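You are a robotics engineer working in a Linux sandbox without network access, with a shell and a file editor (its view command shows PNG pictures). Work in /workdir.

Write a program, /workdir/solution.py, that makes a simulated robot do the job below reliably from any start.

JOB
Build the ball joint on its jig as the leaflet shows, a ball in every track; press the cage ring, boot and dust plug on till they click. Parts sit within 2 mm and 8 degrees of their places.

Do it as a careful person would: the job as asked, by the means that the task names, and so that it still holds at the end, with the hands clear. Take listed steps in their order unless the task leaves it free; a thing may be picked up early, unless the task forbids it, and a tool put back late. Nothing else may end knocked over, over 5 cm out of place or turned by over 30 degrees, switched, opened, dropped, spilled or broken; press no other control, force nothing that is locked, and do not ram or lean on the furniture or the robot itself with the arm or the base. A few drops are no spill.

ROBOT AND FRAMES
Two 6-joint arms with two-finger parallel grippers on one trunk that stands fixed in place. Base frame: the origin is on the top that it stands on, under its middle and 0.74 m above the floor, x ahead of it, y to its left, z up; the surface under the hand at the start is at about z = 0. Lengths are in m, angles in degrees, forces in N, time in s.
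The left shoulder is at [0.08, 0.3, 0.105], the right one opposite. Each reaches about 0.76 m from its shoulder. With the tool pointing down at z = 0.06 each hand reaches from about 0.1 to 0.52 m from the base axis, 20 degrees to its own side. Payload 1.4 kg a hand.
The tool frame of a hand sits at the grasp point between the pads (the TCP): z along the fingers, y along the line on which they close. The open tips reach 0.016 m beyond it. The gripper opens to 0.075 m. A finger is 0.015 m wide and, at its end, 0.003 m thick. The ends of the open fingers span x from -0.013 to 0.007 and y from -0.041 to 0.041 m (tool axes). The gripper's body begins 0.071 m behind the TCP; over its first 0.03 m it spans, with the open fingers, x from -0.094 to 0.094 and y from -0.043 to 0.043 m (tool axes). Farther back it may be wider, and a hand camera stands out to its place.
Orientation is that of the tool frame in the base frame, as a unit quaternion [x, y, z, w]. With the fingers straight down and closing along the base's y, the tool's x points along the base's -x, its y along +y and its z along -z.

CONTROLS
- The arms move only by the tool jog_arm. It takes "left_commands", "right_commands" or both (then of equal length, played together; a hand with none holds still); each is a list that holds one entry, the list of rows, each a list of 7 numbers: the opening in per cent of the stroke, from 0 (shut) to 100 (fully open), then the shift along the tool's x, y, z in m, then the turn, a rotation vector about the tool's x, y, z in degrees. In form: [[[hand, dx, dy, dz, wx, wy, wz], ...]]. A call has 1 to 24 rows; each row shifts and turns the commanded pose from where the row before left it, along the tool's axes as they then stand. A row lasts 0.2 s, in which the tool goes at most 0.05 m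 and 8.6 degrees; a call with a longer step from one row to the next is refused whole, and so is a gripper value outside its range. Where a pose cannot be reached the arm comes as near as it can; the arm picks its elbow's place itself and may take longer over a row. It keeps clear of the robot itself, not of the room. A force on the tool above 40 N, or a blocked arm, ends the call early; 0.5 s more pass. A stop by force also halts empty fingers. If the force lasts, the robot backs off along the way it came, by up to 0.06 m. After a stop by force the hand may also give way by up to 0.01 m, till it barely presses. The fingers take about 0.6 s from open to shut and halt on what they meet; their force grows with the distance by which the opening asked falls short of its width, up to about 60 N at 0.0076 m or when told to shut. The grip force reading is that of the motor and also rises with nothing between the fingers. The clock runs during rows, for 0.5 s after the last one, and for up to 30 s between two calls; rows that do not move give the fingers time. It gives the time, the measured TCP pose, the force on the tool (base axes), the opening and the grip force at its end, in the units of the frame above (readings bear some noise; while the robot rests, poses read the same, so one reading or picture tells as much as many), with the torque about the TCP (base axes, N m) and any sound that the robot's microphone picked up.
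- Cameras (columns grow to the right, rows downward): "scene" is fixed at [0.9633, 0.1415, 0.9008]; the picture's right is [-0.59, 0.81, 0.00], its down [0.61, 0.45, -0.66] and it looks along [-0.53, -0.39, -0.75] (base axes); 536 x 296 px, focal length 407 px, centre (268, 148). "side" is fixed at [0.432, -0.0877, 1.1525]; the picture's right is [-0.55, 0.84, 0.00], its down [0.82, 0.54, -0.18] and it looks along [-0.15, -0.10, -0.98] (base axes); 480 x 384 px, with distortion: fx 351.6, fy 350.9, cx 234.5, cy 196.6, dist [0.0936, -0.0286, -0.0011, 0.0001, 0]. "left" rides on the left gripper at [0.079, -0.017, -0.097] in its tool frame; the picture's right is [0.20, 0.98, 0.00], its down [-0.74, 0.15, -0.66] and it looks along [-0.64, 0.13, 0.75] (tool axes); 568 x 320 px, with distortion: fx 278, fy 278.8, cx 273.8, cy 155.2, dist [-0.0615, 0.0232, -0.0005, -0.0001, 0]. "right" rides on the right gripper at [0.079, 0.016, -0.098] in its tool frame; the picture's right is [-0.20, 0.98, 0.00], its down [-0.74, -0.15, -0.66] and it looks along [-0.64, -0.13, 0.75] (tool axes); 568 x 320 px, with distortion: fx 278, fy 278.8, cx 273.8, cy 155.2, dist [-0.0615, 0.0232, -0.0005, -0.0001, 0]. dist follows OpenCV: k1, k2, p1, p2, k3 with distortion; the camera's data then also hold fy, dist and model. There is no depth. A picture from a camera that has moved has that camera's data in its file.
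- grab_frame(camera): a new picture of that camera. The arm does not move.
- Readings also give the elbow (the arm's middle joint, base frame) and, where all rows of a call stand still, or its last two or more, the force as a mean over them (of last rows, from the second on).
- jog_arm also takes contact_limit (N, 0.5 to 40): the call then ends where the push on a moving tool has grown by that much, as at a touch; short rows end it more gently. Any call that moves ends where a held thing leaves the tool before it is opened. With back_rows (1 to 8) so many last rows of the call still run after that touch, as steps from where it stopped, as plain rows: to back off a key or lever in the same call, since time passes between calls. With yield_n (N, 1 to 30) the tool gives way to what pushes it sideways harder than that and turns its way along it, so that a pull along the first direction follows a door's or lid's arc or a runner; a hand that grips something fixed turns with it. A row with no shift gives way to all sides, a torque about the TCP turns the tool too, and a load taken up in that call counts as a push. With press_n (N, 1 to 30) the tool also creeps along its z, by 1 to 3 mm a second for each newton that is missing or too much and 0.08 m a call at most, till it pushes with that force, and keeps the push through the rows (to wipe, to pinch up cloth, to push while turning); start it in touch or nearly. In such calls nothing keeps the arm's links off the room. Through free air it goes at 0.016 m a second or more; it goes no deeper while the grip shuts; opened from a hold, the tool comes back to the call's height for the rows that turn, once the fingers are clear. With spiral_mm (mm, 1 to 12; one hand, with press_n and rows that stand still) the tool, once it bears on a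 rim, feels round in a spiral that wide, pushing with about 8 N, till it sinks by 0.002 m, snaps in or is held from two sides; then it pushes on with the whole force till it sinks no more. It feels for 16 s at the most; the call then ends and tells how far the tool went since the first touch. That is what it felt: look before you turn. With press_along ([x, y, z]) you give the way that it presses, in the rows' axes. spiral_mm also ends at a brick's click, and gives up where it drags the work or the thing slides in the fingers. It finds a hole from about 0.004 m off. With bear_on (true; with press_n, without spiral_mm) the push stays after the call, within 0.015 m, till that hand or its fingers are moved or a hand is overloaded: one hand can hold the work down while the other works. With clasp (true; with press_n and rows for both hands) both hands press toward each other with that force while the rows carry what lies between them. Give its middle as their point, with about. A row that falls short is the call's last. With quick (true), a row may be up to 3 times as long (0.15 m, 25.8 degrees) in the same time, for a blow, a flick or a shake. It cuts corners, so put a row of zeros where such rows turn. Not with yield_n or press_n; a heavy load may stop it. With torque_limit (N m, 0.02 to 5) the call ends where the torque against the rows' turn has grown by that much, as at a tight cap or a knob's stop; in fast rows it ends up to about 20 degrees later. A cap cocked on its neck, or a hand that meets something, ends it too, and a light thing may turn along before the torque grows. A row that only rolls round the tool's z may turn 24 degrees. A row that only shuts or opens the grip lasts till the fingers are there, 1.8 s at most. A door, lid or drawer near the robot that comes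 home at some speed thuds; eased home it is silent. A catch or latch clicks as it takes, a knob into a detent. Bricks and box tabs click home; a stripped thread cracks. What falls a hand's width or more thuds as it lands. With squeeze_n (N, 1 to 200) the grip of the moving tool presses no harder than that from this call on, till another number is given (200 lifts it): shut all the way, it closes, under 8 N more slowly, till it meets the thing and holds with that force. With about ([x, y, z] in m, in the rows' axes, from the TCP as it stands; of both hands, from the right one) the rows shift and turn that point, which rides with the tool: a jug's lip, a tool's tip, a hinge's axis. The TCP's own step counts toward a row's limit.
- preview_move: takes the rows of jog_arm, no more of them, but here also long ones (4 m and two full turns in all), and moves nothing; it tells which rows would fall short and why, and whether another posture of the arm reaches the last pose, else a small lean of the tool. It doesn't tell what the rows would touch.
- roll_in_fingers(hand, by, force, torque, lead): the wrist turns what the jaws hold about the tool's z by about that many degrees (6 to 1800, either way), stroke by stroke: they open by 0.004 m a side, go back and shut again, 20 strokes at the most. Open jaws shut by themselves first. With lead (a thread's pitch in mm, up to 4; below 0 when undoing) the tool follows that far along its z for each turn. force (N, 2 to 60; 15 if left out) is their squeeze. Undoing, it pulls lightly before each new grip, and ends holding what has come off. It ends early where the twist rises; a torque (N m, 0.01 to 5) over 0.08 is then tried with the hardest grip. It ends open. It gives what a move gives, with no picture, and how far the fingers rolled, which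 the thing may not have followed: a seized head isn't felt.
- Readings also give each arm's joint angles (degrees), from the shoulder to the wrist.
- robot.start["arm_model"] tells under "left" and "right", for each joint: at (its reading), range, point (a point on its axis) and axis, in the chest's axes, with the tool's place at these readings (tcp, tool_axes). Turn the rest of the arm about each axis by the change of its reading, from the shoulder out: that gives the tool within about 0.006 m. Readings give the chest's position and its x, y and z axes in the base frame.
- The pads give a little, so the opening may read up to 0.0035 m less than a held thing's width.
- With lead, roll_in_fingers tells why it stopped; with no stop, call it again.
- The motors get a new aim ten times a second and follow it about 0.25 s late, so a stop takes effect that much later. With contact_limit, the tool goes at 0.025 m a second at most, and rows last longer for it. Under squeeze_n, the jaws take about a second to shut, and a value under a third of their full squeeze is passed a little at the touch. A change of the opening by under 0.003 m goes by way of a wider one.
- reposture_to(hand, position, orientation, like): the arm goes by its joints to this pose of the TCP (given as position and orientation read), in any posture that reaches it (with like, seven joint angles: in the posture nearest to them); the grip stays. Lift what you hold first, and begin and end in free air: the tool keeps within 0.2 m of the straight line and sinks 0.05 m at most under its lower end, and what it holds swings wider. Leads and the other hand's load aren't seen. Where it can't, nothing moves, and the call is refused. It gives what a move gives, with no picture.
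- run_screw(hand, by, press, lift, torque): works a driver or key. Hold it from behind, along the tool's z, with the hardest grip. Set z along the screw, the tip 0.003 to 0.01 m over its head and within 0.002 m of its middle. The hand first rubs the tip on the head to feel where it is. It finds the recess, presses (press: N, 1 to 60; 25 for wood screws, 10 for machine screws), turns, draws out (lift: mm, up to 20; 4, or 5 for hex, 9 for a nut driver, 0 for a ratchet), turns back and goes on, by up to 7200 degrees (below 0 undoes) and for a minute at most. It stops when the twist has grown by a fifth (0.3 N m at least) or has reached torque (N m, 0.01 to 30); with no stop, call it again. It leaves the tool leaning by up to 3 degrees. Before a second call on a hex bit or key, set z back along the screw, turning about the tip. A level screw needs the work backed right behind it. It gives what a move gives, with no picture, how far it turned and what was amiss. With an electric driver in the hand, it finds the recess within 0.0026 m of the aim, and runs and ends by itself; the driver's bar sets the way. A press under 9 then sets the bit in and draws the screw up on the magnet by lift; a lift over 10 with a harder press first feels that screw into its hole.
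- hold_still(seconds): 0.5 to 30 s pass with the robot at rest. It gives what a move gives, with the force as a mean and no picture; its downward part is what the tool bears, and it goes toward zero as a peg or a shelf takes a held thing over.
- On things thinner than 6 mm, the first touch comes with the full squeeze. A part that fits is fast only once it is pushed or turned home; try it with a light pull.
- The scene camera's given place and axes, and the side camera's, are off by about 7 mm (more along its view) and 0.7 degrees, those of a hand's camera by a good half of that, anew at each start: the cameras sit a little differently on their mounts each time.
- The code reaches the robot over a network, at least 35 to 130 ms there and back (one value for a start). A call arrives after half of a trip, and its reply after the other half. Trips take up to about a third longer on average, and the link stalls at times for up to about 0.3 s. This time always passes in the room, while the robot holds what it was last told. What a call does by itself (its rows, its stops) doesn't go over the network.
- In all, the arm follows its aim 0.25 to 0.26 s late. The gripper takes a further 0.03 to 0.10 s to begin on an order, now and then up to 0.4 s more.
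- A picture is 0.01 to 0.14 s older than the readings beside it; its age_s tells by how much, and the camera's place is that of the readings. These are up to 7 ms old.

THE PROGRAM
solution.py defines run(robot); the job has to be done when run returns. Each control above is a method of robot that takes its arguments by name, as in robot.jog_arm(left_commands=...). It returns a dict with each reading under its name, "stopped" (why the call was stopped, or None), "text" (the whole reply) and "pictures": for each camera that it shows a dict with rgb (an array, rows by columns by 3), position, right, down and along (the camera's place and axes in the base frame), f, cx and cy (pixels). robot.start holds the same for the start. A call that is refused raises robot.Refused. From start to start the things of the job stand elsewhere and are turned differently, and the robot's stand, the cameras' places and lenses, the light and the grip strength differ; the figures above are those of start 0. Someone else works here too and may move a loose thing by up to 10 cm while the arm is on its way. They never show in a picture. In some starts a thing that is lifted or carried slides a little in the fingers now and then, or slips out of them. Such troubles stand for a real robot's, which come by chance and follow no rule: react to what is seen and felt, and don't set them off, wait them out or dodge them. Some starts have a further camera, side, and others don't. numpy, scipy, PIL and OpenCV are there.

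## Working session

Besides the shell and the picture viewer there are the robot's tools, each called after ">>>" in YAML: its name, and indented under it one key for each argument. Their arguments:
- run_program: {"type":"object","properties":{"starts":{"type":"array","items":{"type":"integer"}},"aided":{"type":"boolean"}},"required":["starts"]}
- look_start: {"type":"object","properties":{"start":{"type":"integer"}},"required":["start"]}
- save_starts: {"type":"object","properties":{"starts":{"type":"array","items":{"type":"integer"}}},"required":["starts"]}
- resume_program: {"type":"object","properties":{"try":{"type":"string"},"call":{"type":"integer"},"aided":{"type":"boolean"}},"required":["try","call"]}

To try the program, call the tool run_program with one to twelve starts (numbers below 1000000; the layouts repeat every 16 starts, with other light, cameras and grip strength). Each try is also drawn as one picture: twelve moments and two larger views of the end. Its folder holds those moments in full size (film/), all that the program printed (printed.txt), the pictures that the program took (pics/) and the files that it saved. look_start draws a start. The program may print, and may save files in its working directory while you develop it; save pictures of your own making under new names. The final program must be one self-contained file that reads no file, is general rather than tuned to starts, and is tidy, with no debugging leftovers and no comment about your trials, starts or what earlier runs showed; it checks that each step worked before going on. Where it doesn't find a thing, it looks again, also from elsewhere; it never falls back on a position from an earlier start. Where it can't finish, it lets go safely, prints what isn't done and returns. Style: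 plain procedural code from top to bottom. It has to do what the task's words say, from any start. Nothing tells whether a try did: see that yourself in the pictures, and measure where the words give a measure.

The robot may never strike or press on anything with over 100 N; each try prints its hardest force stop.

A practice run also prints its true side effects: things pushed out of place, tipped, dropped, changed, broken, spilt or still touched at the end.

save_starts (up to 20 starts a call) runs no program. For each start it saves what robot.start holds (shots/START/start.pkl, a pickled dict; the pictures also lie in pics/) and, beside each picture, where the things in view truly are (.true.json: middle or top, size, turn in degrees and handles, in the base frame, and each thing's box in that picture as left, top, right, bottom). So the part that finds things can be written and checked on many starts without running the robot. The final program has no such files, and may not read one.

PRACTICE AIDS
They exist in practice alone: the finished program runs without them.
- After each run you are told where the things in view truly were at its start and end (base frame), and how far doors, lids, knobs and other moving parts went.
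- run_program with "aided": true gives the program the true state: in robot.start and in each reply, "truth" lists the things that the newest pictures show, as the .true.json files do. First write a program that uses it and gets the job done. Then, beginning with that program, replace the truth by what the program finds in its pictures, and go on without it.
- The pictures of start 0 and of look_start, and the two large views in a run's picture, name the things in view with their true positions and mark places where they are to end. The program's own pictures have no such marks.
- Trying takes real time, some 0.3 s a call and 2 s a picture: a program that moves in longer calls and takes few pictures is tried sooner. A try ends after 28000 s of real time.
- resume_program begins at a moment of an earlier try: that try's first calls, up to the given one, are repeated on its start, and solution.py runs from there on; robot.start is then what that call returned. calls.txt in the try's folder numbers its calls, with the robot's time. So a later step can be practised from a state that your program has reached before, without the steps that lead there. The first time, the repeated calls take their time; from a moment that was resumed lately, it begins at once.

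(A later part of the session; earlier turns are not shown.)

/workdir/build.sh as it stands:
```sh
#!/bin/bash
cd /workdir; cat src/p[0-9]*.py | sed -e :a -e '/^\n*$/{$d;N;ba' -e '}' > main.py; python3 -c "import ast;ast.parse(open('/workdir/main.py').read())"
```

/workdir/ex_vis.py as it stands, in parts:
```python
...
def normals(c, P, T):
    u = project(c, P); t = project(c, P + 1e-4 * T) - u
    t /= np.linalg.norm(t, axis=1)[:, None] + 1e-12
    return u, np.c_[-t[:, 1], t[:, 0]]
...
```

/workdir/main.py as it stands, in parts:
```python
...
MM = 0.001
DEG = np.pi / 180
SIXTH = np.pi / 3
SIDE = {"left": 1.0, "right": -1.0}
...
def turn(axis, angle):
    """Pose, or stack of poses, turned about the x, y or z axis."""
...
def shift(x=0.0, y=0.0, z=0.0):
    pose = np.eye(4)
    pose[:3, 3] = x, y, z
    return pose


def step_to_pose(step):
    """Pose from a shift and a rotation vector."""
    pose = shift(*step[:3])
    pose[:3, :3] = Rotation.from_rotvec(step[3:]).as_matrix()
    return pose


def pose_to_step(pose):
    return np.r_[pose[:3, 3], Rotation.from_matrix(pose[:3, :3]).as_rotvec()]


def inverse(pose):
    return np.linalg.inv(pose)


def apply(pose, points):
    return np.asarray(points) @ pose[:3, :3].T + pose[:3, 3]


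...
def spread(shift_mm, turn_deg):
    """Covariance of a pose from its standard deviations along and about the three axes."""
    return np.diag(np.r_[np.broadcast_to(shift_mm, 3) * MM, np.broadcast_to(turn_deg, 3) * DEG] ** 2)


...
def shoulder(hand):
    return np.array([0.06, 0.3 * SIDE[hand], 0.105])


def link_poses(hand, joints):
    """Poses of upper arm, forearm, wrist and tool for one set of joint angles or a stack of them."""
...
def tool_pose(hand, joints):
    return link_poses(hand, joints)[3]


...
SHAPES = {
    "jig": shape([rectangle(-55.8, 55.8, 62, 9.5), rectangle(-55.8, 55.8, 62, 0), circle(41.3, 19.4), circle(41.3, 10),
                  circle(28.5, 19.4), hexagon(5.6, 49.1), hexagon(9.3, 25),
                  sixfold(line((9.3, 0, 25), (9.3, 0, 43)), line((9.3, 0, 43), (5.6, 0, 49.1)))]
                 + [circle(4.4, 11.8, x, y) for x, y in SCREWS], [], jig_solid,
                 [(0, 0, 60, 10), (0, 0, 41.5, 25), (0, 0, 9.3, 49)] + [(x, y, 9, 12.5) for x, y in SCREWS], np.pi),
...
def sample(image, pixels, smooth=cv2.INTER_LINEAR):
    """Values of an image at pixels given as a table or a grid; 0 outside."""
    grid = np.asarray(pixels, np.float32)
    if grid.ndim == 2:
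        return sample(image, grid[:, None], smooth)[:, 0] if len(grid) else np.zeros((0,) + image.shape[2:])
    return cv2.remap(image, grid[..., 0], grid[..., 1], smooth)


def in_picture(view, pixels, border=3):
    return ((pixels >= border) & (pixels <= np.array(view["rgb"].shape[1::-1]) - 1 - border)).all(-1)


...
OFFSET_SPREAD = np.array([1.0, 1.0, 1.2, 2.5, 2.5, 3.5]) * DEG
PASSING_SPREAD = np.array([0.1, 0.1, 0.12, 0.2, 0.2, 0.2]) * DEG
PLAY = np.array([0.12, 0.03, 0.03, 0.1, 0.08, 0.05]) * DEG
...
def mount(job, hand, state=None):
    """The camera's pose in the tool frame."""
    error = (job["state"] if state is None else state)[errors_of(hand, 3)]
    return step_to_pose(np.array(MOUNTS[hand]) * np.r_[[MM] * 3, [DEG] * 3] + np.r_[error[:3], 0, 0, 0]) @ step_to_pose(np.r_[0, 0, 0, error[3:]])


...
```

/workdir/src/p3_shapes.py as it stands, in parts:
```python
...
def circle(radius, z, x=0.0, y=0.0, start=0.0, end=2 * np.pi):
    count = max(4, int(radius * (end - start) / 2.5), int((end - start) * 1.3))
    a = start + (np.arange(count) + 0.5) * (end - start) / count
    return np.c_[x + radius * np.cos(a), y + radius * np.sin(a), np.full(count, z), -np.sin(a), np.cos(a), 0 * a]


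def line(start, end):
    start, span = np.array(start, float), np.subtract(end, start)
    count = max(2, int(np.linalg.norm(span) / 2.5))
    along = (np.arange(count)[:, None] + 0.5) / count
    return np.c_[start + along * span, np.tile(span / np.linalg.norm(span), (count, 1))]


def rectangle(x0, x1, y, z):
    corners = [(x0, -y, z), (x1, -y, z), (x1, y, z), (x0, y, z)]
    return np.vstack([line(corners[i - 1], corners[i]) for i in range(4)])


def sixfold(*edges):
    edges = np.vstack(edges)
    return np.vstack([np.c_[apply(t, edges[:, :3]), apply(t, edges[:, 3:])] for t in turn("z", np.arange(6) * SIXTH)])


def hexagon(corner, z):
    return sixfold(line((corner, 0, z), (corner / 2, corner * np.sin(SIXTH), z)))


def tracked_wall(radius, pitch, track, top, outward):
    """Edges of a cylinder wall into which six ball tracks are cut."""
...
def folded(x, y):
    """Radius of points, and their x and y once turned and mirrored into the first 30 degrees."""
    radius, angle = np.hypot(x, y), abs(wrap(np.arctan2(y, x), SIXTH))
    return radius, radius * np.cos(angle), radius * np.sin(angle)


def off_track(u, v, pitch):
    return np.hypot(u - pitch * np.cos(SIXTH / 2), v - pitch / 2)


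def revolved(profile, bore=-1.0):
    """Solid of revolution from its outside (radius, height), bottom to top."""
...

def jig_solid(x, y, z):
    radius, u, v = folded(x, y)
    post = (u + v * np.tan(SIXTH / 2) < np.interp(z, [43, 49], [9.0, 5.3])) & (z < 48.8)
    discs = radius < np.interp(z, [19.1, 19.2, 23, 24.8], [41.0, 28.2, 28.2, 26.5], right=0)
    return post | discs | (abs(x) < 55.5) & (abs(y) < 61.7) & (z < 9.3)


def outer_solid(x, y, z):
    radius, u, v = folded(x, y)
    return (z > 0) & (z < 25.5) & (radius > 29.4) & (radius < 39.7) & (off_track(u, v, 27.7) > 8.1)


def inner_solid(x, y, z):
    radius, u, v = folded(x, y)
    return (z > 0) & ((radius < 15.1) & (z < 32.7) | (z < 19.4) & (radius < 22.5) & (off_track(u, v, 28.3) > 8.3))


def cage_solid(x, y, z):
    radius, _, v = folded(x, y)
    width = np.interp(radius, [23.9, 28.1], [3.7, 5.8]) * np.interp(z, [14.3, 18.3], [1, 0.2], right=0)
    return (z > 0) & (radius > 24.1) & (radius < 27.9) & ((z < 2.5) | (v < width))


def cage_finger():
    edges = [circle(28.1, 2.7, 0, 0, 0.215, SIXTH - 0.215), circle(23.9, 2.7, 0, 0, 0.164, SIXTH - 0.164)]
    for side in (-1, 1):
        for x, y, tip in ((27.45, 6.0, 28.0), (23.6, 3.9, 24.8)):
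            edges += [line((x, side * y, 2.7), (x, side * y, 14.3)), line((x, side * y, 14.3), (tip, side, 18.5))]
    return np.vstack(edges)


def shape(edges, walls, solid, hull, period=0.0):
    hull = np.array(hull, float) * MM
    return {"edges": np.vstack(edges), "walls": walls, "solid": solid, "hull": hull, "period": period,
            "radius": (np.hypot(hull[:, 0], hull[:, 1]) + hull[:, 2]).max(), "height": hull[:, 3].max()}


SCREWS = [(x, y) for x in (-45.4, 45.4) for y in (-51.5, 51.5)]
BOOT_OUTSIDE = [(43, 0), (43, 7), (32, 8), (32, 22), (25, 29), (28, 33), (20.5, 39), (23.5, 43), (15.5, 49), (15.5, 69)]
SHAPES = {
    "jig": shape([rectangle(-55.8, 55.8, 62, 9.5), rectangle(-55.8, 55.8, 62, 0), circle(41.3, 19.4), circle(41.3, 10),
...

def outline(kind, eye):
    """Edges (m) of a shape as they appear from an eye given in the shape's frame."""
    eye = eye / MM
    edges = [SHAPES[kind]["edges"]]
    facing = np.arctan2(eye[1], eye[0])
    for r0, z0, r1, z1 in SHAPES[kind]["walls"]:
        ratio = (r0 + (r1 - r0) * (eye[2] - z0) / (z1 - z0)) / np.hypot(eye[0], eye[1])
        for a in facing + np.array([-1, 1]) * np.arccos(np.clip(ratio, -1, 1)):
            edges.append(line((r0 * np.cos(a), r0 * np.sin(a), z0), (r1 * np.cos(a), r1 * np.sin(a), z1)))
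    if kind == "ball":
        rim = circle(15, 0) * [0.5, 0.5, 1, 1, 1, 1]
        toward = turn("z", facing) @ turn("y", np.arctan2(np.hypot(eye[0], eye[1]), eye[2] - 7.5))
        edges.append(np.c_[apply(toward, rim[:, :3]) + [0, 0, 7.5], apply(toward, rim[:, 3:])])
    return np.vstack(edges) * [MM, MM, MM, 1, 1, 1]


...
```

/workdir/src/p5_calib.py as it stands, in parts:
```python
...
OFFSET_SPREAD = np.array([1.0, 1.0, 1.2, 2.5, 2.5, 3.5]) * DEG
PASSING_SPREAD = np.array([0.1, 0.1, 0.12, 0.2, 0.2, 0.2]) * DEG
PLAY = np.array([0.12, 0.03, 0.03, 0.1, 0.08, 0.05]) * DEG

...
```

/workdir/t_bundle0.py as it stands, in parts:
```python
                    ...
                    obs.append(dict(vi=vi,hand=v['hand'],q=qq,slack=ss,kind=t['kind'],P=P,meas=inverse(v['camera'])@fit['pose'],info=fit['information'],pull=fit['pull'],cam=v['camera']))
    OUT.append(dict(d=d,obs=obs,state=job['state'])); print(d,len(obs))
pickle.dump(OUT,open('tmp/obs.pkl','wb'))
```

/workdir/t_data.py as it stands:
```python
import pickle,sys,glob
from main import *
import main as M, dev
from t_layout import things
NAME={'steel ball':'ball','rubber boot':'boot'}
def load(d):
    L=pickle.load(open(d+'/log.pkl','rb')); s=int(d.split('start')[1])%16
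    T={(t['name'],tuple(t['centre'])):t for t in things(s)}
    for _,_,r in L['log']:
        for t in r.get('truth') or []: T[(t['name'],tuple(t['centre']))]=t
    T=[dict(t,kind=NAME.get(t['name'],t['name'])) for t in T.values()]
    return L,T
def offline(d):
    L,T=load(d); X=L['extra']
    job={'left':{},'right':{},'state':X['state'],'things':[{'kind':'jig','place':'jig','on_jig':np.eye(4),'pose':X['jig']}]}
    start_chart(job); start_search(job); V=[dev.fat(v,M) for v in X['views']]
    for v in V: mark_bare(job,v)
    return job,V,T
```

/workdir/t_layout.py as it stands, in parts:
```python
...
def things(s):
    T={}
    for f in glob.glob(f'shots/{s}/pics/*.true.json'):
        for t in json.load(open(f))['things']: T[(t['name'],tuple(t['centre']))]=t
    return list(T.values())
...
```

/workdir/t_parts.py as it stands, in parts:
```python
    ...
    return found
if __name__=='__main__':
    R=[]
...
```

```bash
cd /workdir && cat > t_bundle2.py <<'EOF'
from t_data import *
from scipy.optimize import least_squares
from scipy.sparse import lil_matrix
OUT=pickle.load(open('tmp/obs.pkl','rb'))
KINDS=[k for k in SHAPES if k!='ball']
def prep(o):
    fl=spread(0.2,0.15) if o['kind']=='jig' else spread((0.4,0.4,0.2),(0.3,0.3,1))
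    so=np.linalg.inv(np.eye(6)+o['info']@fl); I=so@o['info']; I=(I+I.T)/2; w,U=np.linalg.eigh(I); w=np.maximum(w,1e-3)
    o['W']=np.sqrt(w)[:,None]*U.T; o['off']=(U.T@(so@o['pull']))/np.sqrt(w+10); o['imeas']=inverse(o['meas'])
    # gravity levers: torque about each joint from unit masses at elbow, wrist and tool
    h,q=o['hand'],o['q']; ms=lambda q:np.array([link_poses(h,q)[1][2,3],link_poses(h,q)[2][2,3],(link_poses(h,q)[3]@shift(-.03,0,-.11))[2,3]])
    o['G']=np.array([-(ms(q+np.eye(6)[j]*1e-6)-ms(q))*1e6 for j in range(6)])
for R in OUT:
    for o in R['obs']: prep(o)
    R['J0']=[o['P'] for o in R['obs'] if o['kind']=='jig'][0]; R['vs']=sorted({o['vi'] for o in R['obs']})
def solve(glob_names,verbose=True,truth=True,fixed={}):
    names=list(glob_names); G={n:i for i,n in enumerate(names)}
    def g(xg,n): return xg[G[n]] if n in G else fixed.get(n,0.)
    def res(R,xg,x):
        r=[x[:6]/(OFFSET_SPREAD/DEG),x[6:12]/(OFFSET_SPREAD/DEG),x[12:24]/np.tile([.3,.3,.6,.15,.15,.15],2),x[27:]/np.tile(PASSING_SPREAD/DEG,len(R['vs']))]; cams={}
        for o in R['obs']:
            h=o['hand']; k=int(h=='right'); vi=R['vs'].index(o['vi'])
            if vi not in cams:
                sag=o['G']@[g(xg,'me')+.6,g(xg,'mw')+1.0,1.0]*[0,g(xg,'s2'),g(xg,'s3'),g(xg,'s4'),g(xg,'s5'),g(xg,'s6')]
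                q=o['q']+(x[6*k:6*k+6]+x[27+6*vi:33+6*vi]+sag+[g(xg,'k%d'%(j+1))*.01*(o['q'][j]/DEG-[0,20,70,60,90,0][j]) for j in range(6)])*DEG-(PLAY+np.array([g(xg,'p%d'%(j+1)) for j in range(6)])*DEG)*o['slack']
                m=x[12+6*k:18+6*k]
                cams[vi]=inverse(shift(z=g(xg,'z')*MM)@tool_pose(h,q)@shift(g(xg,'tx')*MM,0,g(xg,'tz')*MM)@mount(None,h,R['state'])@step_to_pose(np.r_[m[:3]*MM,m[3:]*DEG]))
            P=o['P']@shift(x[24]*MM,x[25]*MM)@turn('z',x[26]*DEG) if o['kind']=='jig' else o['P']
            rel=cams[vi]@P; rel[:3,3]*=1+g(xg,o['kind'])*.01
            r.append(o['W']@pose_to_step(o['imeas']@rel)-o['off'])
        return np.concatenate(r)
    xg=np.zeros(len(names)); X=[]
    for R in OUT: X.append(np.r_[R['state'][0:6]/DEG,R['state'][24:30]/DEG,np.zeros(15+6*len(R['vs']))])
    for it in range(5):
        H=np.eye(len(xg))*1e-3; b=np.zeros(len(xg)); keep=[]; cost=0
        for R,x in zip(OUT,X):
            r=res(R,xg,x); w=1/np.sqrt(1+(r/2)**2); cost+=(4*np.log(1+(r/2)**2)).sum()
            if it in (0,2):
                R['A']=np.array([res(R,xg,x+e*1e-4)-r for e in np.eye(len(x))]).T*1e4
                R['B']=np.array([res(R,xg+e*1e-4,x)-r for e in np.eye(len(xg))]).reshape(len(xg),len(r)).T*1e4
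            A=R['A']*w[:,None];B=R['B']*w[:,None]; r=r*w
            C=np.linalg.inv(A.T@A); keep.append((C@A.T@r,C@A.T@B)); H+=B.T@B-B.T@A@keep[-1][1]; b+=B.T@r-B.T@A@keep[-1][0]
        dg=-np.linalg.solve(H,b); xg+=dg
        for x,(u,V_) in zip(X,keep): x-=u+V_@dg
    print('cost %.0f'%cost,' '.join('%s %.2f±%.2f'%(n,v,s) for n,v,s in zip(names,xg,np.sqrt(np.diag(np.linalg.inv(H))))),flush=True)
    if verbose:
        for R,x in zip(OUT,X): print(R['d'][-8:],'L',x[:6],'R',x[6:12],'was',R['state'][0:6]/DEG,R['state'][24:30]/DEG,x[24:27],'pass',x[27:].reshape(-1,6).std(0))
    return xg,X
if __name__=='__main__':
    solve([],False)
    solve(KINDS,False)
    solve(KINDS+['s2','s3','s4','s5','s6'],True)
    solve(KINDS+['s2','s3','s4','s5','s6','z','tx','tz','p1','p2','p3','p4','p5','p6','k1','k2','k3','k4','k5','k6'],True)
EOF
time python3 t_bundle2.py
```

```text
cost 4277 
cost 3401 jig 1.36±0.04 outer race 1.56±0.07 ball cage 1.38±0.08 inner race 1.82±0.08 cage ring 1.56±0.08 boot -0.14±0.07 dust plug 1.84±0.12
cost 3324 jig 1.34±0.04 outer race 1.50±0.07 ball cage 1.34±0.08 inner race 1.81±0.08 cage ring 1.58±0.08 boot -0.16±0.07 dust plug 1.78±0.12 s2 0.66±0.10 s3 0.66±0.66 s4 6.51±1.51 s5 6.50±3.34 s6 113.84±29.09
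9_start0 L [ 0.  0. -0.  0.  0.  0.] R [ 0.65 -1.74  1.68 -2.97 -1.37  2.  ] was [-0. -0. -0. -0. -0. -0.] [ 0.25  1.17 -2.09 -1.56 -1.52  0.8 ] [-10.64  11.74  -0.93] pass [0.13 0.21 0.11 0.22 0.33 0.18]
9_start1 L [0. 0. 0. 0. 0. 0.] R [ 1.14 -0.85  0.04 -0.79  2.58  3.95] was [0. 0. 0. 0. 0. 0.] [ 0.96  0.24 -1.11 -0.26  2.38  3.68] [-4.83  1.76 -0.13] pass [0.08 0.04 0.06 0.12 0.11 0.11]
_start10 L [ 1.37 -0.64  0.29 -1.77  1.    0.65] R [-0.69  0.33 -1.02  1.41  0.06  2.09] was [ 0.94  0.24 -1.02 -1.19  0.8  -0.83] [-2.01  0.16 -0.22  1.85 -0.28  2.18] [-5.39  5.2   1.18] pass [0.13 0.14 0.14 0.21 0.2  0.17]
_start14 L [0. 0. 0. 0. 0. 0.] R [-0.55  0.85 -0.79  1.42  0.41 -4.11] was [0. 0. 0. 0. 0. 0.] [-0.4   0.42 -0.51  2.23  0.46 -3.85] [ 2.88 -2.49  0.34] pass [0.09 0.08 0.21 0.28 0.53 0.12]
9_start2 L [ 0.23 -1.36  0.28 -1.11 -0.25  1.41] R [ 0.62 -1.03  0.41 -1.34  0.19  0.68] was [ 0.23  0.43 -1.58 -0.53 -0.32  1.35] [-1.47 -0.61 -0.62  0.34 -0.06 -0.93] [-8.48  2.37  0.27] pass [0.19 0.05 0.11 0.15 0.23 0.14]
9_start3 L [-1.59  0.31 -1.05  3.3   1.03 -2.13] R [ 1.3  -0.37  0.21 -1.68  0.18  1.68] was [-1.75  0.46 -0.38  3.69  1.28 -1.35] [ 1.8  -0.5   0.49 -0.98  0.03  1.13] [-5.65 -2.48 -0.9 ] pass [0.06 0.04 0.19 0.36 0.56 0.17]
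9_start4 L [0. 0. 0. 0. 0. 0.] R [-1.1  -0.2  -0.22  1.34 -1.62 -2.67] was [0. 0. 0. 0. 0. 0.] [-0.55  0.64 -0.83  1.84 -1.66 -1.92] [-0.23 -4.04  0.03] pass [0.05 0.07 0.18 0.21 0.28 0.11]
9_start8 L [0. 0. 0. 0. 0. 0.] R [ 0.28 -1.16  0.98 -1.64 -1.38 -0.4 ] was [0. 0. 0. 0. 0. 0.] [-0.14  0.7  -1.12 -0.82 -1.47 -1.18] [-6.34  7.92 -0.41] pass [0.11 0.12 0.09 0.12 0.16 0.14]
cost 3244 jig 1.27±0.04 outer race 1.45±0.07 ball cage 1.26±0.08 inner race 1.74±0.08 cage ring 1.50±0.07 boot -0.27±0.07 dust plug 1.73±0.12 s2 0.40±0.43 s3 -0.46±0.84 s4 5.35±1.98 s5 6.21±4.82 s6 88.41±29.21 z -6.79±1.43 tx -0.13±0.27 tz -4.32±0.86 p1 -0.15±0.03 p2 -0.01±0.03 p3 -0.01±0.03 p4 -0.02±0.03 p5 0.06±0.03 p6 -0.08±0.04 k1 -0.13±0.10 k2 0.65±0.51 k3 0.42±0.19 k4 0.91±0.91 k5 1.33±0.51 k6 -0.04±0.06
9_start0 L [ 0.  0. -0.  0.  0.  0.] R [ 0.72 -1.54  1.34 -2.33 -1.3   2.1 ] was [-0. -0. -0. -0. -0. -0.] [ 0.25  1.17 -2.09 -1.56 -1.52  0.8 ] [-10.57  11.85  -0.92] pass [0.08 0.2  0.11 0.2  0.3  0.2 ]
9_start1 L [0. 0. 0. 0. 0. 0.] R [ 1.14 -0.63 -0.21 -0.29  2.57  3.92] was [0. 0. 0. 0. 0. 0.] [ 0.96  0.24 -1.11 -0.26  2.38  3.68] [-4.9   1.8  -0.13] pass [0.05 0.05 0.05 0.1  0.13 0.1 ]
_start10 L [ 1.22 -0.38  0.05 -1.32  0.92  0.63] R [-0.75  0.68 -1.27  1.92  0.    2.03] was [ 0.94  0.24 -1.02 -1.19  0.8  -0.83] [-2.01  0.16 -0.22  1.85 -0.28  2.18] [-5.42  5.12  1.19] pass [0.14 0.14 0.13 0.19 0.19 0.14]
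_start14 L [0. 0. 0. 0. 0. 0.] R [-0.5   1.29 -1.17  1.95  0.47 -4.19] was [0. 0. 0. 0. 0. 0.] [-0.4   0.42 -0.51  2.23  0.46 -3.85] [ 2.95 -2.42  0.38] pass [0.1  0.09 0.21 0.28 0.54 0.12]
9_start2 L [ 0.18 -1.05 -0.   -0.61 -0.27  1.45] R [ 0.61 -0.65  0.08 -0.78  0.21  0.66] was [ 0.23  0.43 -1.58 -0.53 -0.32  1.35] [-1.47 -0.61 -0.62  0.34 -0.06 -0.93] [-8.62  2.47  0.33] pass [0.15 0.05 0.12 0.14 0.27 0.16]
9_start3 L [-1.59  0.67 -1.33  3.82  1.08 -2.09] R [ 1.46 -0.01 -0.14 -1.16  0.27  1.76] was [-1.75  0.46 -0.38  3.69  1.28 -1.35] [ 1.8  -0.5   0.49 -0.98  0.03  1.13] [-5.62 -2.6  -0.9 ] pass [0.05 0.04 0.19 0.33 0.55 0.19]
9_start4 L [0. 0. 0. 0. 0. 0.] R [-1.08  0.14 -0.58  1.96 -1.61 -2.63] was [0. 0. 0. 0. 0. 0.] [-0.55  0.64 -0.83  1.84 -1.66 -1.92] [-0.26 -4.05  0.02] pass [0.06 0.12 0.17 0.21 0.31 0.14]
9_start8 L [0. 0. 0. 0. 0. 0.] R [ 0.32 -0.85  0.72 -1.16 -1.37 -0.3 ] was [0. 0. 0. 0. 0. 0.] [-0.14  0.7  -1.12 -0.82 -1.47 -1.18] [-6.3   7.93 -0.42] pass [0.07 0.1  0.11 0.09 0.14 0.14]
real	0m33.155s
user	0m38.456s
sys	0m0.207s
```

```bash
cd /workdir && python3 -c "
from t_layout import *
S={}
for s in range(16):
    for t in things(s):
        S.setdefault(t['name'],[]).append((s,t['size'],t['foot_top_z']))
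for n,v in S.items():
    print(n,len(v),sorted({tuple(x[1]) for x in v})[:12],sorted({tuple(x[2]) for x in v})[:5])
print(things(0)[0])
"
```

```text
outer race 16 [(0.08, 0.08, 0.026)] [(0.0, 0.026)]
ball cage 16 [(0.056, 0.056, 0.018)] [(0.0, 0.019)]
inner race 16 [(0.044, 0.046, 0.034)] [(0.0, 0.034)]
steel ball 89 [(0.015, 0.015, 0.015)] [(0.0, 0.015), (0.008, 0.027), (0.01, 0.025)]
cage ring 16 [(0.056, 0.055, 0.012)] [(0.0, 0.012)]
rubber boot 16 [(0.088, 0.086, 0.069)] [(0.0, 0.069)]
dust plug 16 [(0.03, 0.03, 0.029)] [(0.0, 0.029)]
ball holder 8 [(0.072, 0.104, 0.01)] [(0.0, 0.01)]
stepped jaw 43 [(0.049, 0.022, 0.023)] [(0.0, 0.023)]
leaflet 13 [(0.42, 0.193, 0.265)] [(0.0, 0.265)]
probe cradle 2 [(0.046, 0.024, 0.035)] [(0.0, 0.035)]
{'name': 'outer race', 'centre': [0.179, -0.026, 0.013], 'size': [0.08, 0.08, 0.026], 'yaw': -32.0, 'tilt': 0, 'foot_top_z': [0.0, 0.026]}
```

```bash
cd /workdir && python3 - <<'EOF'
import re
s=open('t_bundle2.py').read()
s=s.replace("rel[:3,3]*=1+g(xg,o['kind'])*.01","rel[:3,3]*=1+g(xg,o['kind'])*.01+g(xg,'dj' if o['kind']=='jig' else 'dp')*.01*(np.linalg.norm(rel[:3,3])-.25)/.1; rel[2,3]*=1+g(xg,'f')*.01")
s=s[:s.index("    solve([],False)")]+"""    solve(KINDS+['s2','s4','dj','dp'],False)
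    solve(KINDS+['s2','s4','f'],False)
    solve(KINDS+['s2','s4','f','dj','dp','z','tz','p1'],False)
"""
open('t_bundle2.py','w').write(s)
EOF
time python3 t_bundle2.py
```

```text
cost 3315 jig 1.10±0.06 outer race 1.37±0.07 ball cage 1.10±0.10 inner race 1.59±0.10 cage ring 1.38±0.09 boot -0.43±0.10 dust plug 1.67±0.12 s2 0.65±0.10 s4 6.68±1.45 dj 0.31±0.06 dp 0.15±0.05
cost 3326 jig 1.32±0.04 outer race 1.49±0.07 ball cage 1.30±0.08 inner race 1.78±0.08 cage ring 1.56±0.08 boot -0.22±0.07 dust plug 1.77±0.12 s2 0.63±0.10 s4 6.59±1.46 f 0.27±0.08
cost 3264 jig 1.08±0.06 outer race 1.33±0.07 ball cage 1.05±0.10 inner race 1.54±0.10 cage ring 1.29±0.09 boot -0.52±0.10 dust plug 1.61±0.12 s2 0.64±0.10 s4 3.07±1.57 f -0.08±0.09 dj 0.26±0.07 dp 0.16±0.05 z -6.69±1.13 tz -3.71±0.81 p1 -0.11±0.02
real	0m26.254s
user	0m30.862s
sys	0m0.102s
```

```bash
cd /workdir && cat > t_bundle0b.py <<'EOF'
import sys, main as M, numpy as np
P=float(sys.argv[1])
def edge_offsets(view, pixels, normals, reach):
    steps = np.arange(-reach - 1, reach + 1.01, 0.5)
    across = pixels[:, None] + steps[None, :, None] * normals[:, None]
    sideways = (normals[:, ::-1] * [1, -1])[:, None]
    if 'lin' not in view: view['lin']=M.cv2.GaussianBlur((view['rgb'].astype(np.float32)+8)**P,(0,0),.6)
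    profile = sum(M.sample(view["lin"], across + k * sideways, M.cv2.INTER_CUBIC) for k in (-1, 0, 1)) / 3
    level=np.maximum(profile.mean((1,2),keepdims=True),1)**(1/P)
    profile=profile/(P*level**(P-1))*8/np.sqrt(level)
    slope = np.linalg.norm(profile[:, 2:] - profile[:, :-2], axis=2)
    before, here, after, steps = slope[:, :-2], slope[:, 1:-1], slope[:, 2:], steps[2:-2]
    merit = np.where((here >= before) & (here > after), np.sqrt(here) * np.exp(-(steps / reach) ** 2), 0)
    best = np.arange(len(pixels)), merit.argmax(1)
    fine = 0.25 * (before[best] - after[best]) / np.minimum(before[best] - 2 * here[best] + after[best], -1e-6)
    found = (merit[best] > 0) & M.in_picture(view, pixels, reach + 2)
    return np.where(found, steps[best[1]] + fine, 0), found * here[best] ** 2 / (here[best] ** 2 + 36)
M.edge_offsets=edge_offsets
exec(open('t_bundle0.py').read().replace("tmp/obs.pkl","tmp/obs%s.pkl"%sys.argv[1]).replace("print(d,len(obs))","pass"))
exec(open('t_bundle2.py').read().replace("tmp/obs.pkl","tmp/obs%s.pkl"%sys.argv[1]).split("if __name__")[0])
print(P,sum(len(R['obs']) for R in OUT)); solve(KINDS+['s2','s4'],False); solve(KINDS+['s2','s4','dj','dp','z','tz','p1'],False)
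EOF
export OMP_NUM_THREADS=1 OPENBLAS_NUM_THREADS=1; (python3 t_bundle0b.py 1 > tmp/b1.txt &  python3 t_bundle0b.py 2.2 > tmp/b2.txt; wait); cat tmp/b1.txt tmp/b2.txt
```

```text
Traceback (most recent call last):
  File "/workdir/t_bundle0b.py", line 19, in <module>
    exec(open('t_bundle0.py').read().replace("tmp/obs.pkl","tmp/obs%s.pkl"%sys.argv[1]).replace("print(d,len(obs))","pass"))
    ~~~~^^^^^^^^^^^^^^^^^^^^^^^^^^^^^^^^^^^^^^^^^^^^^^^^^^^^^^^^^^^^^^^^^^^^^^^^^^^^^^^^^^^^^^^^^^^^^^^^^^^^^^^^^^^^^^^^^^^^
  File "<string>", line 20, in <module>
  File "/workdir/main.py", line 556, in locate
    pose, information, pull = refine(view, pose, edges, origin, to_origin @ covariance @ to_origin.T, reaches)
                              ~~~~~~^^^^^^^^^^^^^^^^^^^^^^^^^^^^^^^^^^^^^^^^^^^^^^^^^^^^^^^^^^^^^^^^^^^^^^^^^^
  File "/workdir/main.py", line 505, in refine
    offsets, weights = edge_offsets(view, pixels, normals, reach)
                       ~~~~~~~~~~~~^^^^^^^^^^^^^^^^^^^^^^^^^^^^^^
  File "/workdir/t_bundle0b.py", line 7, in edge_offsets
    if 'lin' not in view: view['lin']=M.cv2.GaussianBlur((view['rgb'].astype(np.float32)+8)**P,(0,0),.6)
                                                         ~~~~~~~~~~~~~~~~~~~~~~~~~~~~~~~~~~^^~
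ValueError: operands could not be broadcast together with shapes (320,568,3) (4,4) 
Traceback (most recent call last):
  File "/workdir/t_bundle0b.py", line 19, in <module>
    exec(open('t_bundle0.py').read().replace("tmp/obs.pkl","tmp/obs%s.pkl"%sys.argv[1]).replace("print(d,len(obs))","pass"))
    ~~~~^^^^^^^^^^^^^^^^^^^^^^^^^^^^^^^^^^^^^^^^^^^^^^^^^^^^^^^^^^^^^^^^^^^^^^^^^^^^^^^^^^^^^^^^^^^^^^^^^^^^^^^^^^^^^^^^^^^^
  File "<string>", line 20, in <module>
  File "/workdir/main.py", line 556, in locate
    pose, information, pull = refine(view, pose, edges, origin, to_origin @ covariance @ to_origin.T, reaches)
                              ~~~~~~^^^^^^^^^^^^^^^^^^^^^^^^^^^^^^^^^^^^^^^^^^^^^^^^^^^^^^^^^^^^^^^^^^^^^^^^^^
  File "/workdir/main.py", line 505, in refine
    offsets, weights = edge_offsets(view, pixels, normals, reach)
                       ~~~~~~~~~~~~^^^^^^^^^^^^^^^^^^^^^^^^^^^^^^
  File "/workdir/t_bundle0b.py", line 7, in edge_offsets
    if 'lin' not in view: view['lin']=M.cv2.GaussianBlur((view['rgb'].astype(np.float32)+8)**P,(0,0),.6)
                                                         ~~~~~~~~~~~~~~~~~~~~~~~~~~~~~~~~~~^^~
ValueError: operands could not be broadcast together with shapes (320,568,3) (4,4) 
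```

```bash
cd /workdir && sed -i -e 's/^P=float/PW=float/' -e 's/\*\*P,/**PW,/' -e 's/(1\/P)/(1\/PW)/' -e 's/(P\*level\*\*(P-1))/(PW*level**(PW-1))/' -e 's/^print(P,/print(PW,/' t_bundle0b.py
export OMP_NUM_THREADS=1 OPENBLAS_NUM_THREADS=1; (python3 t_bundle0b.py 1 > tmp/b1.txt &  python3 t_bundle0b.py 2.2 > tmp/b2.txt; wait); cat tmp/b1.txt tmp/b2.txt
```

```text
1.0 259
cost 3269 jig 1.28±0.04 outer race 1.29±0.07 ball cage 1.01±0.08 inner race 1.58±0.08 cage ring 1.25±0.08 boot -0.71±0.06 dust plug 1.16±0.11 s2 0.60±0.09 s4 7.07±1.44
cost 3202 jig 1.12±0.06 outer race 1.22±0.07 ball cage 0.91±0.10 inner race 1.48±0.10 cage ring 1.10±0.09 boot -0.86±0.10 dust plug 1.09±0.12 s2 0.58±0.10 s4 2.94±1.56 dj 0.15±0.06 dp 0.03±0.04 z -7.03±1.10 tz -3.45±0.76 p1 -0.11±0.02
2.2 255
cost 3262 jig 1.26±0.04 outer race 1.05±0.07 ball cage 0.57±0.08 inner race 1.15±0.08 cage ring 0.91±0.08 boot -1.40±0.06 dust plug 0.60±0.10 s2 0.51±0.10 s4 6.59±1.44
cost 3187 jig 1.22±0.06 outer race 1.12±0.07 ball cage 0.76±0.10 inner race 1.33±0.09 cage ring 1.00±0.09 boot -1.20±0.09 dust plug 0.66±0.11 s2 0.53±0.10 s4 2.30±1.56 dj -0.02±0.06 dp -0.16±0.05 z -7.86±1.11 tz -3.66±0.76 p1 -0.12±0.02
```

```bash
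cd /workdir && python3 - <<'EOF'
p='src/p4_vision.py'; s=open(p).read()
s=s.replace("""    slope = np.linalg.norm(profile[:, 2:] - profile[:, :-2], axis=2)
""","""    profile = profile ** 2 / (2 * profile.mean((1, 2), keepdims=True) + 1)
    slope = np.linalg.norm(profile[:, 2:] - profile[:, :-2], axis=2)
""")
open(p,'w').write(s)
p='src/p3_shapes.py'; s=open(p).read()
a=s.index('def jig_solid'); b=s.index('def outline')
s=s[:a]+'''def jig_solid(x, y, z):
    radius, u, v = folded(x, y)
    post = (u + v * np.tan(SIXTH / 2) < np.interp(z, [42.5, 48.5], [8.9, 5.2])) & (z < 48.2)
    discs = radius < np.interp(z, [18.9, 19.0, 22.7, 24.5], [40.5, 27.9, 27.9, 26.2], right=0)
    return post | discs | (abs(x) < 54.9) & (abs(y) < 61) & (z < 9.2)


def outer_solid(x, y, z):
    radius, u, v = folded(x, y)
    return (z > 0) & (z < 25.5) & (radius > 29.05) & (radius < 39.2) & (off_track(u, v, 27.35) > 8.0)


def inner_solid(x, y, z):
    radius, u, v = folded(x, y)
    return (z > 0) & ((radius < 14.9) & (z < 32.7) | (z < 19.4) & (radius < 22.15) & (off_track(u, v, 27.9) > 8.2))


def cage_solid(x, y, z):
    radius, _, v = folded(x, y)
    width = np.interp(radius, [23.7, 27.85], [3.7, 5.8]) * np.interp(z, [14.3, 18.3], [1, 0.2], right=0)
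    return (z > 0) & (radius > 23.9) & (radius < 27.65) & ((z < 2.5) | (v < width))


def cage_finger():
    edges = [circle(27.85, 2.7, 0, 0, 0.215, SIXTH - 0.215), circle(23.7, 2.7, 0, 0, 0.164, SIXTH - 0.164)]
    for side in (-1, 1):
        for x, y, tip in ((27.2, 5.95, 27.75), (23.4, 3.85, 24.6)):
            edges += [line((x, side * y, 2.7), (x, side * y, 14.3)), line((x, side * y, 14.3), (tip, side, 18.5))]
    return np.vstack(edges)


def shape(edges, walls, solid, hull, period=0.0):
    hull = np.array(hull, float) * MM
    return {"edges": np.vstack(edges), "walls": walls, "solid": solid, "hull": hull, "period": period,
            "radius": (np.hypot(hull[:, 0], hull[:, 1]) + hull[:, 2]).max(), "height": hull[:, 3].max()}


SCREWS = [(x, y) for x in (-44.9, 44.9) for y in (-50.9, 50.9)]
BOOT_OUTSIDE = [(43.3, 0), (43.3, 7), (32.2, 8), (32.2, 22), (25, 29), (28.2, 33), (20.5, 39), (23.7, 43), (15.6, 49), (15.6, 69)]
SHAPES = {
    "jig": shape([rectangle(-55.15, 55.15, 61.3, 9.4), rectangle(-55.15, 55.15, 61.3, 0), circle(40.8, 19.2), circle(40.8, 9.9),
                  circle(28.2, 19.2), hexagon(5.55, 48.5), hexagon(9.2, 24.7),
                  sixfold(line((9.2, 0, 24.7), (9.2, 0, 42.5)), line((9.2, 0, 42.5), (5.55, 0, 48.5)))]
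                 + [circle(4.35, 11.7, x, y) for x, y in SCREWS], [], jig_solid,
                 [(0, 0, 60, 10), (0, 0, 41, 25), (0, 0, 9.2, 48.5)] + [(x, y, 9, 12.5) for x, y in SCREWS], np.pi),
    "outer race": shape([circle(39.5, 25.6), circle(39.5, 0), tracked_wall(28.85, 27.35, 7.8, 26, True),
                         sixfold(circle(1.9, 26, 34.05))], [(39.5, 0, 39.5, 26)], outer_solid, [(0, 0, 40, 26)], SIXTH),
    "ball cage": shape([circle(27.85, 0), circle(23.7, 0), sixfold(cage_finger())], [], cage_solid, [(0, 0, 28, 18.5)], SIXTH),
    "inner race": shape([circle(15.15, 32.9), circle(15.15, 19.6), hexagon(9.45, 34), tracked_wall(22.35, 27.9, 8.0, 19.6, False)],
                        [(15.15, 19.6, 15.15, 33)], inner_solid, [(0, 0, 22.5, 19.6), (0, 0, 15.2, 34)], SIXTH),
    "ball": shape([np.zeros((0, 6))], [], lambda x, y, z: x ** 2 + y ** 2 + (z - 7.5) ** 2 < 7.3 ** 2, [(0, 0, 7.5, 15)]),
    "cage ring": shape([circle(27.6, 0.6), circle(27.6, 11.2), circle(23.8, 11.2), circle(23.8, 0.6)], [(27.6, 1, 27.6, 11)],
                       revolved([(27.6, 0.6), (27.6, 11)], 23.8), [(0, 0, 27.8, 12)]),
    "boot": shape([circle(43.3, 0), circle(43.3, 7), circle(32.2, 16), circle(32.2, 22), circle(28.2, 33), circle(23.7, 43),
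                   circle(15.6, 69), circle(11.1, 69)], [(15.6, 49, 15.6, 69)], revolved(BOOT_OUTSIDE),
                  [(0, 0, 44, 8), (0, 0, 32.5, 25), (0, 0, 28.2, 36), (0, 0, 23.7, 46), (0, 0, 15.6, 69.5)]),
    "dust plug": shape([circle(14.85, 10.5), circle(14.85, 12.8), circle(7.4, 13), circle(7.4, 28.6)], [(7.4, 13, 7.4, 28.6)],
                       revolved([(10, 0), (10, 10.5), (14.85, 10.6), (14.85, 12.5), (7.4, 12.6), (7.4, 28.4)]),
                       [(0, 0, 15, 13), (0, 0, 7.5, 29)]),
}


'''+s[b:]
open(p,'w').write(s)
p='src/p5_calib.py'; s=open(p).read()
s=s.replace("[0.1, 0.1, 0.12, 0.2, 0.2, 0.2]","[0.13, 0.15, 0.17, 0.25, 0.35, 0.2]").replace("[0.12, 0.03, 0.03, 0.1, 0.08, 0.05]","[0.04, 0.03, 0.03, 0.08, 0.1, 0.03]")
open(p,'w').write(s)
EOF
./build.sh; export OMP_NUM_THREADS=1 OPENBLAS_NUM_THREADS=1; python3 t_bundle0.py >/dev/null; python3 -c "
from t_bundle2 import *
solve(KINDS,False); solve(['z','tz'],False);solve(['z','tz','s2','s4','s5'],False)"
```

```text
cost 2841 jig 0.10±0.04 outer race 0.41±0.07 ball cage 0.19±0.08 inner race 0.50±0.08 cage ring 0.22±0.08 boot -0.41±0.07 dust plug 0.29±0.11
cost 2860 z -7.71±1.09 tz -3.69±0.80
cost 2837 z -6.43±1.17 tz -3.58±0.84 s2 0.69±0.12 s4 2.78±1.88 s5 1.09±4.98
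```

```bash
cd /workdir && python3 -c "
import pickle,numpy as np,cv2
X,Y,I=pickle.load(open('tmp/ball.pkl','rb'))
w=np.array([12,5.85,-8.1,4.4,-1.1,.8,-16,-3,-2.55,5.7]); s=X[:,:10]@w-12
print(len(Y),Y.sum())
P=np.nonzero(Y==1)[0]; P=P[np.argsort(X[P,10])][::max(1,len(P)//80)][:80]
N=np.nonzero(Y==0)[0]; N=N[np.argsort(-s[N])][:60]
def cell(k):
    im=cv2.resize(I[k],(64,64),interpolation=cv2.INTER_CUBIC); cv2.putText(im,'%.0f'%s[k],(1,10),0,.35,(255,0,0),1); return im
ids=list(P)+list(N)
cv2.imwrite('tmp/m1.png',np.vstack([np.hstack([cell(k) for k in ids[i:i+20]]) for i in range(0,140,20)])[...,::-1])"
```

```text
4465 281.0
```

View /workdir/tmp/m1.png

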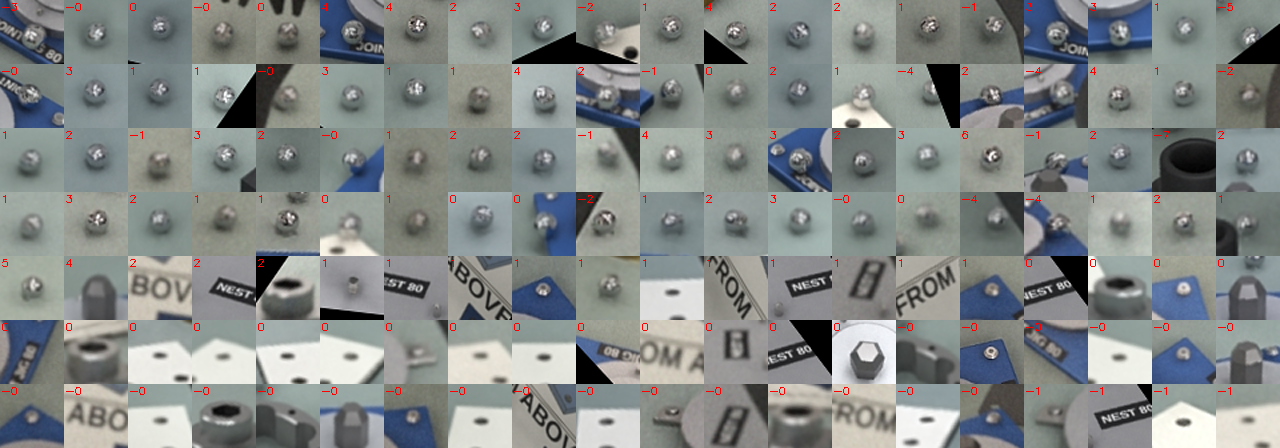

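```bash
cd /workdir && cat > t_lay2.py <<'EOF'
from t_layout import *
from main import *
J={0:(.330,-.017,90),1:(.292,-.175,45),4:(.221,-.104,45),14:(.2215,-.175,45),3:(.174,.221,135),2:(.283,.271,0),6:(.283,.17,0),10:(.283,.07,0)}
for a,b in ((8,0),(15,0),(5,2),(7,2),(9,6),(11,6),(13,6),(12,10)): J[a]=J[b]
def jig(s): return shift(*J[s][:2])@turn('z',J[s][2]*DEG)
PARTS=('outer race','ball cage','inner race','steel ball','cage ring','rubber boot','dust plug')
def dist(t,p):
    if t['name'] in PARTS: return np.linalg.norm(p-t['centre'][:2])-t['size'][0]/2
    l=abs(apply(turn('z',-t['yaw']*DEG),np.r_[p-t['centre'][:2],0])[:2])-np.array(t['size'][:2])/2
    return np.linalg.norm(np.maximum(l,0))+min(l.max(),0)
if __name__=='__main__':
  for s in range(16):
    T=things(s); P=jig(s); print(s,'jig r L %.2f R %.2f'%tuple(np.linalg.norm((P[:3,3]-shoulder(h))[:2]) for h in SIDE),end=' | ')
    for t in T:
        if t['name'] in PARTS:
            p=np.array(t['centre'][:2]); g=min((dist(u,p)-t['size'][0]/2,u['name']) for u in T if u is not t)
            l=apply(inverse(P),np.array(t['centre']))/MM; r=[np.linalg.norm(p-shoulder(h)[:2]) for h in SIDE]
            if g[0]<.012 or min(r)>.45 or min(r)<.13 or t['name']=='steel ball' and (t['centre'][2]>.01 or abs(l[:2]).max()<80): print('%s(%.0f,%.0f,z%.0f) r%.2f/%.2f gap%.0f:%s;'%(t['name'].split()[-1],*l,*r,g[0]/MM,g[1].split()[-1]),end=' ')
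    print()
EOF
python3 t_lay2.py
```

```text
0 jig r L 0.42 R 0.39 | race(-67,-152,z17) r0.57/0.47 gap25:holder; ball(-134,-205,z8) r0.66/0.50 gap54:holder; ball(-118,-307,z8) r0.72/0.60 gap51:holder; 
1 jig r L 0.53 R 0.26 | boot(119,-286,z35) r0.79/0.52 gap34:jaw; 
2 jig r L 0.22 R 0.61 | ball(61,71,z8) r0.29/0.70 gap99:ball; ball(273,-242,z8) r0.57/0.60 gap36:leaflet; ball(-45,28,z18) r0.18/0.62 gap81:cage; plug(-147,132,z15) r0.13/0.71 gap80:race; 
3 jig r L 0.14 R 0.53 | plug(158,-80,z15) r0.11/0.69 gap55:ball; 
4 jig r L 0.43 R 0.25 | ball(-7,-51,z18) r0.48/0.25 gap71:ball; ball(-168,-66,z8) r0.58/0.09 gap30:ring; ring(-139,-6,z6) r0.51/0.11 gap30:ball; 
5 jig r L 0.22 R 0.61 | boot(132,-250,z35) r0.45/0.48 gap51:leaflet; 
6 jig r L 0.26 R 0.52 | ball(23,-50,z18) r0.30/0.49 gap34:boot; ball(-52,18,z18) r0.20/0.52 gap51:race; ball(47,30,z18) r0.29/0.57 gap49:ring; 
7 jig r L 0.22 R 0.61 | boot(128,-253,z35) r0.45/0.47 gap38:leaflet; plug(-118,-29,z15) r0.12/0.55 gap36:ball; 
8 jig r L 0.42 R 0.39 | ball(-220,-245,z8) r0.74/0.52 gap140:holder; ball(-80,-153,z8) r0.58/0.47 gap39:holder; ball(17,-142,z8) r0.51/0.51 gap28:ball; ball(-10,-309,z8) r0.66/0.64 gap31:holder; ball(24,-100,z8) r0.47/0.48 gap28:ball; boot(113,-218,z35) r0.53/0.63 gap37:holder; 
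9 jig r L 0.26 R 0.52 | boot(173,-159,z35) r0.49/0.50 gap30:leaflet; 
10 jig r L 0.32 R 0.43 | ball(238,-310,z8) r0.71/0.46 gap34:ball; 
11 jig r L 0.26 R 0.52 | ball(47,35,z18) r0.29/0.57 gap59:ball; ball(34,-38,z18) r0.31/0.50 gap40:ring; boot(209,-280,z35) r0.60/0.47 gap65:leaflet; 
12 jig r L 0.32 R 0.43 | ball(-159,-123,z18) r0.36/0.26 gap94:cage; ball(151,-24,z8) r0.45/0.51 gap31:leaflet; 
13 jig r L 0.26 R 0.52 | plug(-129,184,z15) r0.11/0.66 gap42:ring; 
14 jig r L 0.50 R 0.20 | ball(25,-268,z18) r0.74/0.37 gap-10:holder; ball(-49,-6,z18) r0.53/0.16 gap80:ball; boot(-161,-94,z35) r0.66/0.13 gap66:ball; 
15 jig r L 0.42 R 0.39 | race(39,-139,z17) r0.49/0.52 gap38:holder; ball(-119,-319,z8) r0.73/0.61 gap37:ball; ball(-68,-149,z8) r0.57/0.47 gap42:holder; ball(-30,-53,z18) r0.47/0.41 gap33:ball; ball(-168,-335,z8) r0.78/0.62 gap37:ball; ball(-18,-99,z8) r0.50/0.45 gap33:ball; ball(75,-213,z8) r0.54/0.60 gap36:holder; 
```

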